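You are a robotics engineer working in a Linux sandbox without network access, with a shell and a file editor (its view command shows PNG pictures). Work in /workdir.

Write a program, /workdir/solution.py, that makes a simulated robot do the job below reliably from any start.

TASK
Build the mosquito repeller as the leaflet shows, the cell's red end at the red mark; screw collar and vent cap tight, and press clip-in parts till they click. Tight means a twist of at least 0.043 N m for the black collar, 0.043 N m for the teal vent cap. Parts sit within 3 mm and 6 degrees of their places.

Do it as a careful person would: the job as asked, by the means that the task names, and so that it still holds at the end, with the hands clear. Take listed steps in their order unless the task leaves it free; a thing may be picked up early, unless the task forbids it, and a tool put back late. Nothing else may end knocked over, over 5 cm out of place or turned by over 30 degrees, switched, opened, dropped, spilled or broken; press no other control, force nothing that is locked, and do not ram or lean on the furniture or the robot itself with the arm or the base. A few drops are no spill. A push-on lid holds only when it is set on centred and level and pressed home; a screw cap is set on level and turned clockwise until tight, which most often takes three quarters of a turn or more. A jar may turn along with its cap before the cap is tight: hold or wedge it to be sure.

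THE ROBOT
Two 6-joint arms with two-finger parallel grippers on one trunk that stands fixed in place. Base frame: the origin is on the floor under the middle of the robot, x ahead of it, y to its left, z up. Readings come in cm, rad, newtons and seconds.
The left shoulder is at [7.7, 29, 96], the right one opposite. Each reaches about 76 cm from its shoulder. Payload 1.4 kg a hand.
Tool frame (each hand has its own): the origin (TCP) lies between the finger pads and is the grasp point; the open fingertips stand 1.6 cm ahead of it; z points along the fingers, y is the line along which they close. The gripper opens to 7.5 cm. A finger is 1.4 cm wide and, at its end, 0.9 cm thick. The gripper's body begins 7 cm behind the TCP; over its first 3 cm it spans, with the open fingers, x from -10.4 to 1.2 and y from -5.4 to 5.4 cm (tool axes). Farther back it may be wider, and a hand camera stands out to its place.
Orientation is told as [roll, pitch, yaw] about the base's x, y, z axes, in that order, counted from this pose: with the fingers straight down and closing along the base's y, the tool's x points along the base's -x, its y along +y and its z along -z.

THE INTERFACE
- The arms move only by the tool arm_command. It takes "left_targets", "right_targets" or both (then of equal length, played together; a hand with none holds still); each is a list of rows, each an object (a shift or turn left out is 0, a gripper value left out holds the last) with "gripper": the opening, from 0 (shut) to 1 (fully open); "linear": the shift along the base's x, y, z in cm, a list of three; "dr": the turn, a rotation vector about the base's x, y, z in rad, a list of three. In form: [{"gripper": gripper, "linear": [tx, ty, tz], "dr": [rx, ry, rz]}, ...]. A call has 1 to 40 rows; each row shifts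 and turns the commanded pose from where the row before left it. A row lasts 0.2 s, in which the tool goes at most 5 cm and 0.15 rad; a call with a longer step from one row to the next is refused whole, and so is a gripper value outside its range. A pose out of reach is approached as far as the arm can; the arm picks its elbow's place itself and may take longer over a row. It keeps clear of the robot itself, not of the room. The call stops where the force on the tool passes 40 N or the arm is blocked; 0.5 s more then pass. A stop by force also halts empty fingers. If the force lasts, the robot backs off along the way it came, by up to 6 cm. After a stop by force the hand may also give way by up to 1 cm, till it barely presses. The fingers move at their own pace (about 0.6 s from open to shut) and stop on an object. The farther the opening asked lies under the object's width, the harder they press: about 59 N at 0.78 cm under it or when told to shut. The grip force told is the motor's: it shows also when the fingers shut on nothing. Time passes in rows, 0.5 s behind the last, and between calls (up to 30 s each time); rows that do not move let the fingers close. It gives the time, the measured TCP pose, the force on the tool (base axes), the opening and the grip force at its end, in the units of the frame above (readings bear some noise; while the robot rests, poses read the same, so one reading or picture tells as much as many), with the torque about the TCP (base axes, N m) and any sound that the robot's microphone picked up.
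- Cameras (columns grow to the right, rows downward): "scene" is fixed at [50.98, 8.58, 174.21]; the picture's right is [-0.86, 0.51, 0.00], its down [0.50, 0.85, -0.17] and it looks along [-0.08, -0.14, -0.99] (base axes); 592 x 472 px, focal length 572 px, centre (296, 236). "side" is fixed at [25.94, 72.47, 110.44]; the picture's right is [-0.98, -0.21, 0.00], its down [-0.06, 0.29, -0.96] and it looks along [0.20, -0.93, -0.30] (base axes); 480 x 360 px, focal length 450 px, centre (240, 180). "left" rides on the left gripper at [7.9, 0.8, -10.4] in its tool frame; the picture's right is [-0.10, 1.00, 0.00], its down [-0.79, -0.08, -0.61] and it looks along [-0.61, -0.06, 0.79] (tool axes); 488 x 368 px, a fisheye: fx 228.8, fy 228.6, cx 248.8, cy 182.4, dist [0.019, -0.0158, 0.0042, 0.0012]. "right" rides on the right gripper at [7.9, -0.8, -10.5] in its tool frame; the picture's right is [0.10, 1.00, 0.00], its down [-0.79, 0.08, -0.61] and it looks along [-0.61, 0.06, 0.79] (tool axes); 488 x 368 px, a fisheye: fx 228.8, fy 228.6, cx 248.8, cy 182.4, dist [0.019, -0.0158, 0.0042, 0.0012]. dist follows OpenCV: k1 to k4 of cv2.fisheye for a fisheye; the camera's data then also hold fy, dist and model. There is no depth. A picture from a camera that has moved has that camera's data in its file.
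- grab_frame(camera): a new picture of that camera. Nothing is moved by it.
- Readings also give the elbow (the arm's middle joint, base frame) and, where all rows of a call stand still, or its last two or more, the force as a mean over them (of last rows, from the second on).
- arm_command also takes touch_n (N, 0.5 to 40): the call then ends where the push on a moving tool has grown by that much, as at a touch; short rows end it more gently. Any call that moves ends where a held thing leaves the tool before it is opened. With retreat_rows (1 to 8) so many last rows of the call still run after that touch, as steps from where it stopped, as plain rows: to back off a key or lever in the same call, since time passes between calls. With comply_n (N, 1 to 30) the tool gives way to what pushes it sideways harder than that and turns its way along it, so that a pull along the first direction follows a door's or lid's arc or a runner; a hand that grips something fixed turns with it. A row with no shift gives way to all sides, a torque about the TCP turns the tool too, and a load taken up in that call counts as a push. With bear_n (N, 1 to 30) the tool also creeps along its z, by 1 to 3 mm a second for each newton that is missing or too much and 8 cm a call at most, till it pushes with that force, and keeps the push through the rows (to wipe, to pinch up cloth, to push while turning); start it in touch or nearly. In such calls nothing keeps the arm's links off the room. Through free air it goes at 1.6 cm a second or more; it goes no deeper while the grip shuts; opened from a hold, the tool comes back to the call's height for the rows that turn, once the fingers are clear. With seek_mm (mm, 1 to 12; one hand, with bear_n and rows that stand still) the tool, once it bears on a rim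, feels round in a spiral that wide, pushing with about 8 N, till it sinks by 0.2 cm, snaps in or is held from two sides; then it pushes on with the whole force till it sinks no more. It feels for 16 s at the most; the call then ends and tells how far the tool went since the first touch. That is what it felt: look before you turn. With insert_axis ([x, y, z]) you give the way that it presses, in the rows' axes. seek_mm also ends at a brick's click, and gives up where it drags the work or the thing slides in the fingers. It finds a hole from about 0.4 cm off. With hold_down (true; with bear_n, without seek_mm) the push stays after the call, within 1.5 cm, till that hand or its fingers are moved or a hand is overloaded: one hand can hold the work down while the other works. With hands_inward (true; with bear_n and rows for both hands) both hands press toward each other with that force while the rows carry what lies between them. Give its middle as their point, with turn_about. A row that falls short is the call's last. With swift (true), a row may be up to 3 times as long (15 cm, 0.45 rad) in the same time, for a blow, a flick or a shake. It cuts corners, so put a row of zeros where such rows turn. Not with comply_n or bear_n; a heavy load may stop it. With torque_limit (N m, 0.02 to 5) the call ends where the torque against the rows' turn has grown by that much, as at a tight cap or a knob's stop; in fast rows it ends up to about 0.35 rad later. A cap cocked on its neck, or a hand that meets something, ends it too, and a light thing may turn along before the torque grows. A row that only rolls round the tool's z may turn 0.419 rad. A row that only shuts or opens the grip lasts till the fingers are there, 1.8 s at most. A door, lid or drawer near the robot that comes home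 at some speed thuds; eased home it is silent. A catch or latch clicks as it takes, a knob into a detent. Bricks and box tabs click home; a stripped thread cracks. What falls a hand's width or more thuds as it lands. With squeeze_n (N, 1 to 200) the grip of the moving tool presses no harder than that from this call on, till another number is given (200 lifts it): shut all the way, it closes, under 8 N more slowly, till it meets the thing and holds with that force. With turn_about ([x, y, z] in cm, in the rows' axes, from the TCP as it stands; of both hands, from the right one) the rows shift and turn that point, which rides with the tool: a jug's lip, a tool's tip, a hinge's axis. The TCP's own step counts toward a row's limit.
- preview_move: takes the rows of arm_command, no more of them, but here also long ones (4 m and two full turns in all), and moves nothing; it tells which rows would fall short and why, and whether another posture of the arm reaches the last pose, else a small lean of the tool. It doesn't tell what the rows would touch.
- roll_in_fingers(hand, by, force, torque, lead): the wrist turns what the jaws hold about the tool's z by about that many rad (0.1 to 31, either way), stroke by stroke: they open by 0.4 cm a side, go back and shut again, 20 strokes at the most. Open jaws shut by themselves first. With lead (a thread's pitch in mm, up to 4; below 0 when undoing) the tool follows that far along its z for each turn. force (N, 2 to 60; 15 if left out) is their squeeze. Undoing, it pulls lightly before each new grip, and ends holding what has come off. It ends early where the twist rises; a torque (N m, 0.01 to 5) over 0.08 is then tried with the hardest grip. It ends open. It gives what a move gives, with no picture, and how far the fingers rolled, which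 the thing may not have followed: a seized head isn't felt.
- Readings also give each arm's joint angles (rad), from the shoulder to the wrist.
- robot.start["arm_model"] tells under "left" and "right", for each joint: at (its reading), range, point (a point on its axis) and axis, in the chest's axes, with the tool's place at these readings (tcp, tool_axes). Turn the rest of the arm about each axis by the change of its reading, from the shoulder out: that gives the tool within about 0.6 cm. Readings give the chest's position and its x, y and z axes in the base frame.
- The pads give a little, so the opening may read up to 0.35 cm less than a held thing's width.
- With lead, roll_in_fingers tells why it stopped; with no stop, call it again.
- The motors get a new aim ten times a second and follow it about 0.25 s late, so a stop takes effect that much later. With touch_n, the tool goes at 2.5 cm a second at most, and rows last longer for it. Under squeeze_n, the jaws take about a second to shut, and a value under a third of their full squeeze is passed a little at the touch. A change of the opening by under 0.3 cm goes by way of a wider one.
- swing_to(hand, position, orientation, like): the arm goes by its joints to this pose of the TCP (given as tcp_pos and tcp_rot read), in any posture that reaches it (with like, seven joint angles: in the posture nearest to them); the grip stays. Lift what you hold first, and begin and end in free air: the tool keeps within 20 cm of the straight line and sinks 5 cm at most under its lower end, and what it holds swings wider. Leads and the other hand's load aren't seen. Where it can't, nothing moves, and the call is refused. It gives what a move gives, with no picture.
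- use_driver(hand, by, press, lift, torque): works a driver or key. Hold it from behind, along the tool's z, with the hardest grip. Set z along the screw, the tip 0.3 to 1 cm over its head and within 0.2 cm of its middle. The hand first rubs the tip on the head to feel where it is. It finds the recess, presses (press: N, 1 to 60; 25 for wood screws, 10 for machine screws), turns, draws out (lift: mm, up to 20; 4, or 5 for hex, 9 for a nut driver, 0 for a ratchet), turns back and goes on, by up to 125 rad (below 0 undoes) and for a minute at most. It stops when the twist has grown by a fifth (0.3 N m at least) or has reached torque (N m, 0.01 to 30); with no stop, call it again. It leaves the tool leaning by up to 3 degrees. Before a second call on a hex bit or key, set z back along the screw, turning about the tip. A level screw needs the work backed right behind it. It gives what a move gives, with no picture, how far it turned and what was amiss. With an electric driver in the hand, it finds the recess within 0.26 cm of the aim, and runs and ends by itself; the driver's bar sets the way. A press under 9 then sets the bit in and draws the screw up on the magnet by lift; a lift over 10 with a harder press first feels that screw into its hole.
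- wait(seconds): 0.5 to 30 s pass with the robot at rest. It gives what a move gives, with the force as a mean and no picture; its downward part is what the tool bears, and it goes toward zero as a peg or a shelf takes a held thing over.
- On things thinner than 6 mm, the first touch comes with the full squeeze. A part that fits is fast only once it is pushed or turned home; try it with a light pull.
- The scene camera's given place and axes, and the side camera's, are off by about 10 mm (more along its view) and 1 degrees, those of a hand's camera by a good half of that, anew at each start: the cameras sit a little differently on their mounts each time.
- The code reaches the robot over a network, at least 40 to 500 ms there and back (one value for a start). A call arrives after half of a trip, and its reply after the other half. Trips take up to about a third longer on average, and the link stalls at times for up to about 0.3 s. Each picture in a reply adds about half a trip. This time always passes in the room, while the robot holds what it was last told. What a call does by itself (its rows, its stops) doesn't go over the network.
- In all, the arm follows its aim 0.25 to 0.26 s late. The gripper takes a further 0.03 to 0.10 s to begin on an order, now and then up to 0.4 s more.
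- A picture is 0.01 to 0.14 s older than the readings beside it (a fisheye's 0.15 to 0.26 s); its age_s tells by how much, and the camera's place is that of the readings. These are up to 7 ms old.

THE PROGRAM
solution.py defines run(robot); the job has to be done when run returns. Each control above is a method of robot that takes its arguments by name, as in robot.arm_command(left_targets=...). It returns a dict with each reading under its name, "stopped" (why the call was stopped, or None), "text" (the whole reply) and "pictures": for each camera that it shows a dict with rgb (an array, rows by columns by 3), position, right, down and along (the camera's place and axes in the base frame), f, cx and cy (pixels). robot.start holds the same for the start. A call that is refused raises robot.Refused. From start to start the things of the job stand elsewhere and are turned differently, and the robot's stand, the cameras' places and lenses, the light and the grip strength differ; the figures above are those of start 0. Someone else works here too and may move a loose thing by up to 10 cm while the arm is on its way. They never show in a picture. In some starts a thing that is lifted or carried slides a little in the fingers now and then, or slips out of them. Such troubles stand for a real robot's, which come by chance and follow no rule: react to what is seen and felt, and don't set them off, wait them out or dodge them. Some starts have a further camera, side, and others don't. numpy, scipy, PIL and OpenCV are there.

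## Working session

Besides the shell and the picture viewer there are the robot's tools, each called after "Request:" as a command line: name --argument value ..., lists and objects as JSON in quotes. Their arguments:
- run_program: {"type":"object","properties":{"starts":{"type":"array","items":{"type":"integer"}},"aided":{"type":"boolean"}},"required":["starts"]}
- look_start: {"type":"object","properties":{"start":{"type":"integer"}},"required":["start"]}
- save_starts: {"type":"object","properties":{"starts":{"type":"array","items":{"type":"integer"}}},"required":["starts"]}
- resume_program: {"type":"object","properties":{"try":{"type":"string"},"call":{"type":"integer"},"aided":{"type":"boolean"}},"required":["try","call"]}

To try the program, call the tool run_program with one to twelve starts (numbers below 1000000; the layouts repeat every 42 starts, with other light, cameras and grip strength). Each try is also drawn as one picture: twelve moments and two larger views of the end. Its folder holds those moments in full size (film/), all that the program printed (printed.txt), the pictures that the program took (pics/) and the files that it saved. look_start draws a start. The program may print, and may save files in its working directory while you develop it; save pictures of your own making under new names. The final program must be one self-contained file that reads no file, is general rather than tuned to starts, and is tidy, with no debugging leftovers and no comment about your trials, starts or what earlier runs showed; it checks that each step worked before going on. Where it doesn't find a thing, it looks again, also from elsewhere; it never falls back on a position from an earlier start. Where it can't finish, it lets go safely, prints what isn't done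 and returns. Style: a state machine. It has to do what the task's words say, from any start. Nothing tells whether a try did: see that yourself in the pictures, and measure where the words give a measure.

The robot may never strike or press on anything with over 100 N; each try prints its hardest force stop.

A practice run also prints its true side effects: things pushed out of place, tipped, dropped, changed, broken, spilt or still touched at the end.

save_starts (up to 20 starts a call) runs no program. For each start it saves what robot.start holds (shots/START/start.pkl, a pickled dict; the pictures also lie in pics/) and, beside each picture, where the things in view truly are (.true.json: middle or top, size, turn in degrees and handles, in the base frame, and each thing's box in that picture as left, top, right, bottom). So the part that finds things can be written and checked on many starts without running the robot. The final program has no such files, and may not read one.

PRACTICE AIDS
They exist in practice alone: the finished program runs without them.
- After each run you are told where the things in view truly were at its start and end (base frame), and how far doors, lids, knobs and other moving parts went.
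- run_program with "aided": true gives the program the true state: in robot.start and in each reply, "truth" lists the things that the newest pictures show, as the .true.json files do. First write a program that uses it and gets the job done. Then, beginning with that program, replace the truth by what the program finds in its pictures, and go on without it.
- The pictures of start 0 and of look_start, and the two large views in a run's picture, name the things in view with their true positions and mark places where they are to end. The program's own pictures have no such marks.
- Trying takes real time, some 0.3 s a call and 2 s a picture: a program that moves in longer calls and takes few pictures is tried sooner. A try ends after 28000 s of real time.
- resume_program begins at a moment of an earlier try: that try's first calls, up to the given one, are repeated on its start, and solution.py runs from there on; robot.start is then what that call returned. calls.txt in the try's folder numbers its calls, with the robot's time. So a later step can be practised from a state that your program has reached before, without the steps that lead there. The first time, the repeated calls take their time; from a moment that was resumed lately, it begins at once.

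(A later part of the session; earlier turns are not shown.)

```bash
cd /workdir; wc -l src/*.py; wc -c src/*.py; cat build.py; cat dev/stub_odd.py; cat dev/stub_chain.py
```

```text
   122 src/a_geometry.py
   293 src/b_arm.py
   184 src/c_shapes.py
   257 src/d_vision.py
    62 src/e_room.py
   246 src/f_hand.py
    61 src/g_parts.py
   227 src/h_find.py
   276 src/i_plan.py
   192 src/j_bench.py
   510 src/k_job.py
  2430 total
  3295 src/a_geometry.py
 14305 src/b_arm.py
 10487 src/c_shapes.py
 13792 src/d_vision.py
  3389 src/e_room.py
 13715 src/f_hand.py
  4446 src/g_parts.py
 13634 src/h_find.py
 16760 src/i_plan.py
 10419 src/j_bench.py
 24093 src/k_job.py
128335 total
import glob,sys
src=''.join(open(f).read() for f in sorted(glob.glob('/workdir/src/*.py')))
open(sys.argv[1] if len(sys.argv)>1 else '/workdir/solution.py','w').write(src)
import sys
sys.path.insert(0,'/workdir/dev')
import devrun as D
from devrun import *
D.QUIET=True;D.LIMIT=1100
class Todo(list):
    def __contains__(s,n): return list.__contains__(s,n) or n=='refill' and len(s)==s.first
def run(robot):
    lib.MOST_TROUBLES=5
    tr=truth_of(start_number());want={n for n in STEPS if abs(tr[n]['tilt']-90*(n=='cell'))>4}
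    if want&{'holder','collar'} and len(want)<3: want|={'holder','collar','wick'}
    want|={PARTS[n].carrier for n in want}
    job,state=begin(robot);job.todo=Todo(n for n in STEPS if n in want);job.todo.first=len(job.todo);drive(job,state,skip=True)
import sys
sys.path.insert(0,'/workdir/dev')
import devrun as D
from devrun import *
D.QUIET=True;D.LIMIT=750
def run(robot):
    lib.MOST_TROUBLES=4
    job,state=begin(robot);job.todo=list(CHAINS[start_number()//42%4]);drive(job,state,skip=True)
```

```bash
cd /workdir; cat src/a_geometry.py src/b_arm.py src/e_room.py
```

```text
"""Builds the mosquito repeller.

Lengths are in cm and angles in rad; a pose is a 4 x 4 matrix in the base frame.
The hand cameras locate themselves and the parts by fitting edge models, a planner picks
grips (standing parts up or passing them between the hands where needed), and a state
machine takes the parts through the leaflet's steps, checking each before the next.
"""
from copy import copy
from dataclasses import dataclass
from itertools import product

import cv2
import numpy as np
from scipy.spatial.transform import Rotation

cv2.setNumThreads(1)

# ---------------------------------------------------------------- geometry

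EX, EY, EZ = np.eye(3)
DOWN = np.diag([-1.0, 1.0, -1.0])
TABLE = 75.0
QUARTER = np.pi / 2
YAWS = np.arange(16) * np.pi / 8
norm = np.linalg.norm


def dot(a, b):
    return a[..., 0] * b[..., 0] + a[..., 1] * b[..., 1] + a[..., 2] * b[..., 2]


def unit(v):
    v = np.asarray(v, float)
    return v / (np.sqrt(np.einsum("...i,...i", v, v))[..., None] + 1e-12)


def cross(a, b):
    return np.stack([a[..., i] * b[..., j] - a[..., j] * b[..., i] for i, j in ((1, 2), (2, 0), (0, 1))], -1)


def rotation(vector):
    return cv2.Rodrigues(np.asarray(vector, float))[0]


def rotation_vector(R):
    return Rotation.from_matrix(R).as_rotvec()


def about(axis, angle):
    """Rotation matrices about a coordinate axis (0, 1, 2), for any array of angles."""
    angle = np.asarray(angle, float)
    i, j = (axis + 1) % 3, (axis + 2) % 3
    R = np.zeros(angle.shape + (3, 3))
    R[..., axis, axis] = 1
    R[..., i, i] = R[..., j, j] = np.cos(angle)
    R[..., j, i] = np.sin(angle)
    R[..., i, j] = -np.sin(angle)
    return R


def pose(R=np.eye(3), t=(0, 0, 0)):
    R, t = np.asarray(R, float), np.asarray(t, float)
    T = np.zeros(np.broadcast_shapes(R.shape[:-2], t.shape[:-1]) + (4, 4))
    T[..., :3, :3], T[..., :3, 3], T[..., 3, 3] = R, t, 1
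    return T


def inverse(T):
    R = np.swapaxes(T[..., :3, :3], -1, -2)
    return pose(R, -(R @ T[..., :3, 3:])[..., 0])


def apply(T, X):
    return np.asarray(X, float) @ T[:3, :3].T + T[:3, 3]


def shifted(T, d):
    T = T.copy()
    T[..., :3, 3] += d
    return T


def nudged(T, d):
    """T shifted by d[:3] and turned about its own origin by d[3:]."""
    return pose(rotation(d[3:]) @ T[:3, :3], T[:3, 3] + d[:3])


def gap(A, B):
    """The nudge that takes B to A."""
    return np.r_[A[:3, 3] - B[:3, 3], rotation_vector(A[:3, :3] @ B[:3, :3].T)]


def turn_onto(a, b):
    """The shortest rotation that takes direction a to direction b."""
    axis = cross(a, b)
    if norm(axis) < 1e-6:
        axis = cross(a, EX if abs(a[0]) < 0.9 else EY) * 1e-6
    return rotation(unit(axis * 1e6) * np.arctan2(norm(cross(a, b)), a @ b))


def angle_between(a, b):
    return np.arccos(np.clip(dot(a, b), -1, 1))


def wrap(angle, period=2 * np.pi):
    return (angle + period / 2) % period - period / 2


def lever(offset):
    """Turns a nudge about one point into the same motion about a point offset from it."""
    L = np.eye(6)
    L[:3, 3:] = cross(np.eye(3), np.asarray(offset, float)).T
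    return L


def spread(*sigmas):
    return np.diag(np.square(sigmas).astype(float))


class Trouble(Exception):
    """A step did not work out; the state machine decides what to try next."""


# ---------------------------------------------------------------- the arms

class Chain:
    """Closed-form kinematics. Joints: azimuth, shoulder, elbow, wrist pitch, wrist lean, roll."""

    REAL = [0, 1, 3, 4, 5, 6]
    ZERO = np.array([0, 0, 1, 1, 1, 0]) * np.pi / 2
    LEAST_ELBOW = -1.05

    def __init__(self, model, chest):
        point = np.array(model["point"])[self.REAL] + chest
        axis = np.array(model["axis"])[self.REAL]
        mirror = np.sign(axis[0, 2])
        self.sign = np.array([mirror, 1, 1, 1, -mirror, -mirror])
        u = self.joints(model["at"])
        self.low, self.high = np.sort(self.joints(np.array(model["range"]).T), axis=0)
        self.low[2] = max(self.low[2], self.LEAST_ELBOW)
        self.base = point[0] * [1, 1, 0]
        wrist = point[5] + axis[5] * ((point[4] - point[5]) @ axis[5])
        links = np.diff([self.base, point[1], point[2], point[3], wrist], axis=0) @ about(2, u[0])
        pitches = np.r_[0, np.cumsum(u[1:4])]
        self.links = np.array([about(1, -a) @ v * [1, 0, 1] for a, v in zip(pitches, links)])
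        self.hand = np.array(model["tool_axes"]) @ (model["tcp"] + chest - wrist) * [1, 0, 1]

    def joints(self, reading):
        return (np.asarray(reading)[..., self.REAL] - self.ZERO) * self.sign

    def frames(self, u):
        yaw = about(2, u[..., 0])
        pitches = np.cumsum(u[..., 1:4], -1)
        turns = [yaw] + [yaw @ about(1, pitches[..., k]) for k in range(3)]
        points = [self.base + 0 * yaw[..., 0]]
        for R, link in zip(turns, self.links):
            points.append(points[-1] + R @ link)
        R = turns[3] @ about(0, u[..., 4]) @ about(2, u[..., 5]) @ DOWN
        axes = [yaw[..., 2]] + [yaw[..., 1]] * 3 + [turns[3][..., 0], -R[..., 2]]
        return pose(R, points[-1] + R @ self.hand), points + points[-1:], axes

    def forward(self, u):
        return self.frames(np.asarray(u))[0]

    def jacobian(self, u, at=None):
        T, points, axes = self.frames(u)
        axes = np.array(axes)
        at = T[:3, 3] if at is None else at
        return np.vstack([cross(axes, at - np.array(points)).T, axes.T])

    def solve(self, T):
        """Joints for tool poses, and how far they stay inside their limits (negative: no)."""
        R = T[..., :3, :3]
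        wrist = T[..., :3, 3] - R @ self.hand - self.base
        yaw = np.arctan2(wrist[..., 1], wrist[..., 0])
        M = about(2, -yaw) @ R @ DOWN
        lean = -np.arcsin(np.clip(M[..., 1, 2], -1, 1))
        pitch = np.arctan2(M[..., 0, 2], M[..., 2, 2])
        roll = np.arctan2(M[..., 1, 0], M[..., 1, 1])
        last = about(1, pitch) @ self.links[3] + self.links[0]
        r = np.hypot(wrist[..., 0], wrist[..., 1]) - last[..., 0]
        z = wrist[..., 2] - last[..., 2]
        d, (a, b) = np.hypot(r, z), norm(self.links[1:3], axis=1)
        bends = np.arctan2(self.links[1:3, 0], self.links[1:3, 2])
        inner = lambda a, b: np.arccos(np.clip((a * a + d * d - b * b) / (2 * a * d), -1, 1))
        upper = np.arctan2(r, z) - inner(a, b) - bends[0]
        fore = np.arctan2(r, z) + inner(b, a) - bends[1]
        u = np.stack([yaw, upper, fore - upper, pitch - fore, lean, roll], -1)
        return u, np.minimum(u - self.low, self.high - u).min(-1)


class Calibration:
    """Kalman filter on how the true arm differs from its readings.

    State: joint offsets, play, sag under weight, a shift of the base, and a local
    remainder that is forgotten as the arm moves on.
    """

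    PLAY = np.array([0.003, 0.001, 0.001, 0.002, 0.003, 0.0045])
    LOCAL = np.array([0.003, 0.003, 0.004, 0.005, 0.004, 0.005])

    def __init__(self, chain):
        self.chain = chain
        self.x = np.r_[np.zeros(6), self.PLAY, np.zeros(12)]
        self.P = spread(*[0.03] * 6, *[0.0012] * 6, *[0.015] * 3, 2.5, 2.5, 0.5, *self.LOCAL)
        self.side = np.zeros(6)

    def follow(self, step):
        self.side = np.clip(self.side + step / (self.PLAY + 0.001), -1, 1)
        keep = np.exp(-np.abs(step[:5]).sum() / 0.8 - abs(step[5]) / 2)
        scale = np.r_[np.ones(18), [keep] * 6]
        self.x *= scale
        self.P *= np.outer(scale, scale)
        self.P[18:, 18:] += spread(*self.LOCAL) * (1 - keep ** 2) + 0.0002 ** 2 * np.eye(6)

    def terms(self, u, side=None):
        """The matrix that takes the state to joint errors."""
        T, points, axes = self.chain.frames(u)
        sag = np.zeros((6, 3))
        weight = 0.7 * points[4] + 0.3 * T[:3, 3]
        for k in range(3):
            sag[k + 1, k] = cross(weight - points[k + 1], -EZ) @ axes[k + 1] / 30
        side = self.side if side is None else side
        return np.hstack([np.eye(6), -np.diag(side), sag, np.zeros((6, 3)), np.eye(6)])

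    def true_pose(self, u, side=None):
        return shifted(self.chain.forward(u + self.terms(u, side) @ self.x), self.x[15:18])

    def sensitivity(self, u, at):
        F = self.chain.jacobian(u, at) @ self.terms(u)
        F[:3, 15:18] = np.eye(3)
        return F

    def joints_for(self, T, side=None):
        """The readings at which the tool truly has pose T."""
        u, _ = self.chain.solve(shifted(T, -self.x[15:18]))
        return u - self.terms(u - self.terms(u, side) @ self.x, side) @ self.x

    def solve(self, T):
        """Approximate readings and margins to the limits for many true poses."""
        u, _ = self.chain.solve(shifted(T, -self.x[15:18]))
        u = u - self.x[:6]
        return u, np.minimum(u - self.chain.low, self.chain.high - u).min(-1)

    def learn(self, F, prior, change, posterior):
        gain = self.P @ F.T @ np.linalg.inv(prior)
        self.x += gain @ change
        self.P -= gain @ (prior - posterior) @ gain.T


class Stopped(Trouble):
    """The robot has cut a move short."""


class Arm:
    """Moves one arm in joint space, leading each joint by its friction."""

    OPEN = 7.5
    LEVER = np.array([40, 35, 35, 24, 17, 6.0])
    FRICTION = np.array([6.4, 2.7, 14.5, 11.7, 11, 10.8]) / 1000
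    FRICTION_PER_REACH = np.array([0, 0.52, 0, 0, 0, 0]) / 1000
    SAG = np.array([0, -3, -3, 0, 0, 0]) / 1000
    PULSES = (0.5, 1, 0.4, 1, 0.4, 1, 0.3, 0)
    STIFFNESS = np.array([80, 80, 80, 10, 10, 10.0])
    SHOULDER = np.eye(6)[1]

    def __init__(self, robot, name, sounds):
        self.robot, self.name, self.sounds = robot, name, sounds
        self.chain = Chain(robot.start["arm_model"][name], np.array(robot.start["chest position"]))
        self.cal = Calibration(self.chain)
        self.trim, self.u = np.zeros((2, 6)), None
        self.read(robot.start)
        self.aim = self.u.copy()
        self.commanded = self.chain.forward(self.aim)

    def read(self, reply):
        self.reading = list(reply[self.name + "_joint angles"])
        u = self.chain.joints(self.reading)
        told = pose(Rotation.from_euler("xyz", reply[self.name + "_tcp_rot"]).as_matrix() @ DOWN, reply[self.name + "_tcp_pos"])
        weights = np.repeat([0.08, 1.3], 3)
        J = weights[:, None] * self.chain.jacobian(u)
        u += np.linalg.solve(J.T @ J + np.eye(6), J.T @ (weights * gap(told, self.chain.forward(u))))
        if self.u is not None:
            self.cal.follow(u - self.u)
        self.u, self.width = u, reply[self.name + "_gripper_width"]
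        self.twist = reply[self.name + "_ft_torque"][2]
        for line in reply["text"].splitlines():
            if line.startswith("heard:"):
                self.sounds += line[6:].replace(",", " ").split()

    @property
    def tool(self):
        return self.cal.true_pose(self.u)

    def send(self, aims, opening=None, **options):
        """Runs one row for each joint aim, adding rows wherever a step would be too long."""
        rows, last = [], self.commanded
        for aim in aims:
            aim = np.clip(aim, self.chain.low - [0, 0, 0.2, 0, 0, 0] + 0.005, self.chain.high - 0.005)
            d = gap(self.chain.forward(aim), last)
            n = int(max(norm(d[:3]) / 4.9, norm(d[3:]) / 0.147)) + 1
            rows += [d / n] * n
            last, self.aim = nudged(last, d), aim
        while rows:
            batch, rows = rows[:40], rows[40:]
            targets = [{"linear": d[:3].tolist(), "dr": d[3:].tolist()} for d in batch]
            if opening is not None:
                targets[0]["gripper"] = float(np.clip(opening / self.OPEN, 0, 1))
            reply = self.robot.arm_command(**{self.name + "_targets": targets}, **options)
            self.read(reply)
            if reply["stopped"] or "out of reach" in reply["text"]:
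                self.resync()
                raise Stopped(f"the {self.name} arm did not get through: {reply['stopped'] or 'out of reach'}")
        self.commanded = last

    def resync(self):
        """A stop shifts the commanded pose; this sets it to where the arm stands."""
        self.aim = self.u.copy()
        self.commanded = T = self.chain.forward(self.aim)
        try:
            self.read(self.robot.swing_to(hand=self.name, position=T[:3, 3].tolist(), like=self.reading,
                                          orientation=Rotation.from_matrix(T[:3, :3] @ DOWN).as_euler("xyz").tolist()))
        except self.robot.Refused:
            pass

    def led(self, u, heading):
        """The aim at which the joints slide to u (heading 1 or -1) or rest there (0)."""
        points = self.chain.frames(u)[1]
        friction = self.FRICTION + self.FRICTION_PER_REACH * norm((points[4] - points[1])[:2])
        return u + self.SAG + self.trim.mean(0) + heading * (friction + (self.trim[1] - self.trim[0]) / 2)

    def heading(self, step):
        return np.sign(step) * (np.abs(step) * self.LEVER > 0.012)

    def adapt(self, goal, heading):
        """A joint that fell short or went too far gets more or less lead the next time."""
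        change = 0.2 * np.clip(goal - self.u, -0.006, 0.006)
        self.trim = np.clip(self.trim + change * np.array([heading < 0, heading > 0]), -0.004, 0.004)

    def follow(self, path, opening=None, free=True, ease=True, **options):
        """Passes through joint waypoints, one to a row; at the last it eases off or keeps up its pull."""
        headings = self.heading(np.diff([self.u, *path], axis=0))
        aims = [self.led(u, heading) for u, heading in zip(path, headings)]
        moved = np.abs(path[-1] - self.u) > 0.01
        self.send([*aims, aims[-1], *[aims[-1], self.led(path[-1], 0.3 * headings[-1])] * ease], opening, **options)
        self.adapt(path[-1], headings[-1] * moved * free)

    def nudge(self, step, free=True):
        """A small true step. Short pulses beyond the friction move a joint more evenly than a steady pull."""
        side = np.clip(self.cal.side + step / (self.cal.PLAY + 0.001), -1, 1)
        step = step + 0.7 * (side - self.cal.side) * self.cal.x[6:12]
        heading = self.heading(step)
        goal = self.u + step * np.abs(heading)
        self.send([self.led(goal, share * heading) + 0.002 * share * heading for share in self.PULSES])
        self.adapt(goal, heading * free)

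    def slopes(self, point):
        """How a point of the tool moves, and the tool turns, with each joint."""
        return self.chain.jacobian(self.u, apply(self.chain.forward(self.u), point))

    def settle(self, T, point, within, tilt, above=(-0.08, 0.08), free=True):
        """Servoes a point of the tool to a range of heights above its place in pose T, from where a dip leads there.

        The shoulder and the wrist do this alone unless the tool would end up askew. Returns how far the point went.
        """
        start, fine, wanted = apply(self.tool, point), [1, 3, 4, 5], [0, 1, 2, 5]
        for _ in range(5):
            J = self.slopes(point)
            miss = np.r_[apply(T, point) - apply(self.tool, point), gap(T, self.tool)[3:]]
            step, rise = np.zeros(6), self.SHOULDER / J[2, 1]
            step[fine] = np.linalg.solve(J[np.ix_(wanted, fine)], miss[wanted])
            height, aside = -step[1] * J[2, 1], norm(J[:2, 3:] @ step[3:])
            if free and norm((miss - J @ step)[3:]) > tilt:
                step = np.linalg.solve(J, miss) + above[1] * rise if height > above[1] - 0.2 else (above[1] - height) * rise
            elif not above[0] < height < above[1]:
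                step += np.mean(above) * rise
            elif aside > within or abs(step[5]) > 0.7 * tilt:
                step[1] = 0
            else:
                break
            self.nudge(step, free and height > above[0] - 0.1)
        return norm((apply(self.tool, point) - start)[:2])

    def dip(self, depth, point):
        """Sinks by the shoulder alone: on a slant, but along a line that friction can't bend."""
        step = -depth / self.slopes(point)[2, 1] * self.SHOULDER
        self.send([self.led(self.u + share * step, self.heading(step)) for share in (0.2, 0.4, 0.6, 0.8, 1, 1)])

    def push(self, force, point):
        """Bears down with a point of the tool (N)."""
        J = self.slopes(point)
        aim = self.led(self.u, self.heading(np.linalg.solve(J, -np.eye(6)[2])) * [0, 1, 1, 0, 0, 0])
        aim -= J[2] * force / 100 / self.STIFFNESS
        self.send([self.aim + share * (aim - self.aim) for share in (0.25, 0.5, 0.75, 1, 1, 1)])

    def rub(self, point):
        """Slides a point of the tool to and fro under a light load, with a pull that adapts to the friction. True if it sinks in."""
        start, pull, joints = apply(self.tool, point), 0.6, [1, 3, 4]
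        for k in range(8):
            here, J, step = apply(self.tool, point), self.slopes(point)[:3], np.zeros(6)
            way = (start - here + (0.15 + 0.02 * k) * about(2, 2.6 * k)[:, 0]) * [1, 1, 0]
            step[joints] = np.linalg.solve(J[:, joints], way - 0.1 * EZ)
            aim = self.led(self.u + step, self.heading(step)) + (pull * unit(way) - 1.5 * EZ) @ J / 100 / self.STIFFNESS
            self.send([self.aim + share * (aim - self.aim) for share in (0.5, 0.8, 1, 1)])
            there = apply(self.tool, point)
            if there[2] < start[2] - 0.2:
                return True
            pull = np.clip(pull + 1.5 * (norm(way) - (there - here) @ unit(way)), 0, 2.5)
        return False

    def relax(self):
        self.send([self.led(self.u, 0)] * 2)

    def grip(self, opening, **options):
        self.send([self.aim], opening, **options)


# ---------------------------------------------------------------- room for the hands

def finger_side(z):
    """A finger's least x and its thickness, at z in the tool frame."""
    return (np.interp(z, [-5.2, -4.6, -3.7, -2.5, 0.1, 1.6], [-10, -8, -6, -4.5, -1.8, -0.6]),
            np.interp(z, [-7, -4.9, -1.2, 1.6], [2.6, 2.2, 0.9, 0.9]))


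def hand_points(least, most):
    """Points that the fingers' ends sweep between two openings, and points on the rest of the hand (tool frame)."""
    def level(z, xs, ys):
        back, thick = finger_side(z)
        return product(np.linspace(back, 0.6, xs), np.outer([-1, 1], np.linspace(least / 2, most / 2 + thick, ys)).flat, [z])

    ends = [point for z, xs in ((1.6, 3), (0.8, 3), (-0.4, 3), (-1.6, 4), (-2.7, 5)) for point in level(z, xs, 3)]
    rest = [*(point for z in (-3.7, -4.5, -5.2) for point in level(z, 4, 2)),
            *product(np.linspace(-10.4, 1.2, 6), np.linspace(-5.4, 5.4, 6), [-7]),
            *product([-10.4, 1.2], np.linspace(-5.4, 5.4, 5), [-10]),
            *[(x, y, z) for x, z in ((3, -10.6), (5.5, -10.6), (8, -10.2), (10.3, -10.6)) for y in (-2, 0, 2)],
            *product([-9, 0], [-4, 0, 4], [-13, -16, -19, -22, -25])]
    return np.array(ends), np.array(rest)


class Relief:
    """Height maps of the table and what stands on it, grown by a fine and a coarse margin."""

    CELL, ORIGIN, SIZE = 0.125, np.array([5.0, -70.0]), (640, 1120)

    def __init__(self, things, blanket=0.0):
        top = np.full(self.SIZE, TABLE + blanket, np.float32)
        x, y = (self.ORIGIN[k] + self.CELL * np.arange(self.SIZE[k]) for k in range(2))
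        for thing in things:
            if thing.name == "pad":
                ahead, aside = x - thing.middle[0], y - thing.middle[1]
                leaflet = np.outer(np.clip((ahead - 12) * 1.45, 0, 28), np.abs(aside - 9.5) < 22.5)
                top = np.maximum(top, (TABLE + leaflet).astype(np.float32))
            for hull in thing.shape.hulls if thing.name != "leaflet" else ():
                X = apply(thing.T, hull)
                outline = cv2.convexHull(((X[:, :2] - self.ORIGIN) / self.CELL * 16).astype(np.int32)[:, ::-1])
                inside = cv2.fillConvexPoly(np.zeros(self.SIZE, np.uint8), outline, 1, shift=4) > 0
                top[inside] = np.maximum(top[inside], X[:, 2].max())
        self.exact = top
        self.fine, self.coarse = (cv2.dilate(top, cv2.getStructuringElement(cv2.MORPH_ELLIPSE, (n, n))) for n in (5, 19))

    def height(self, X, top):
        i = np.clip(np.rint((X[..., :2] - self.ORIGIN) / self.CELL).astype(int), 0, np.array(self.SIZE) - 1)
        return top[i[..., 0], i[..., 1]]

    def above(self, T, points, top):
        X = points @ np.swapaxes(T[..., :3, :3], -1, -2) + T[..., None, :3, 3]
        return (X[..., 2] - self.height(X, top)).min(-1)

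    def close_room(self, T, least, most, tight=False):
        """Room under the fingers at work; the hand's body must keep a wider berth."""
        fingers, body = hand_points(least, most)
        return np.minimum(self.above(T, fingers, self.exact if tight else self.fine), self.above(T, body, self.coarse) - 0.3)

    def wide_room(self, T, opening, load=()):
        """Room under the hand and its load when under way."""
        return self.above(T, np.vstack([*hand_points(opening, opening), np.reshape(load, (-1, 3))]), self.coarse)
```

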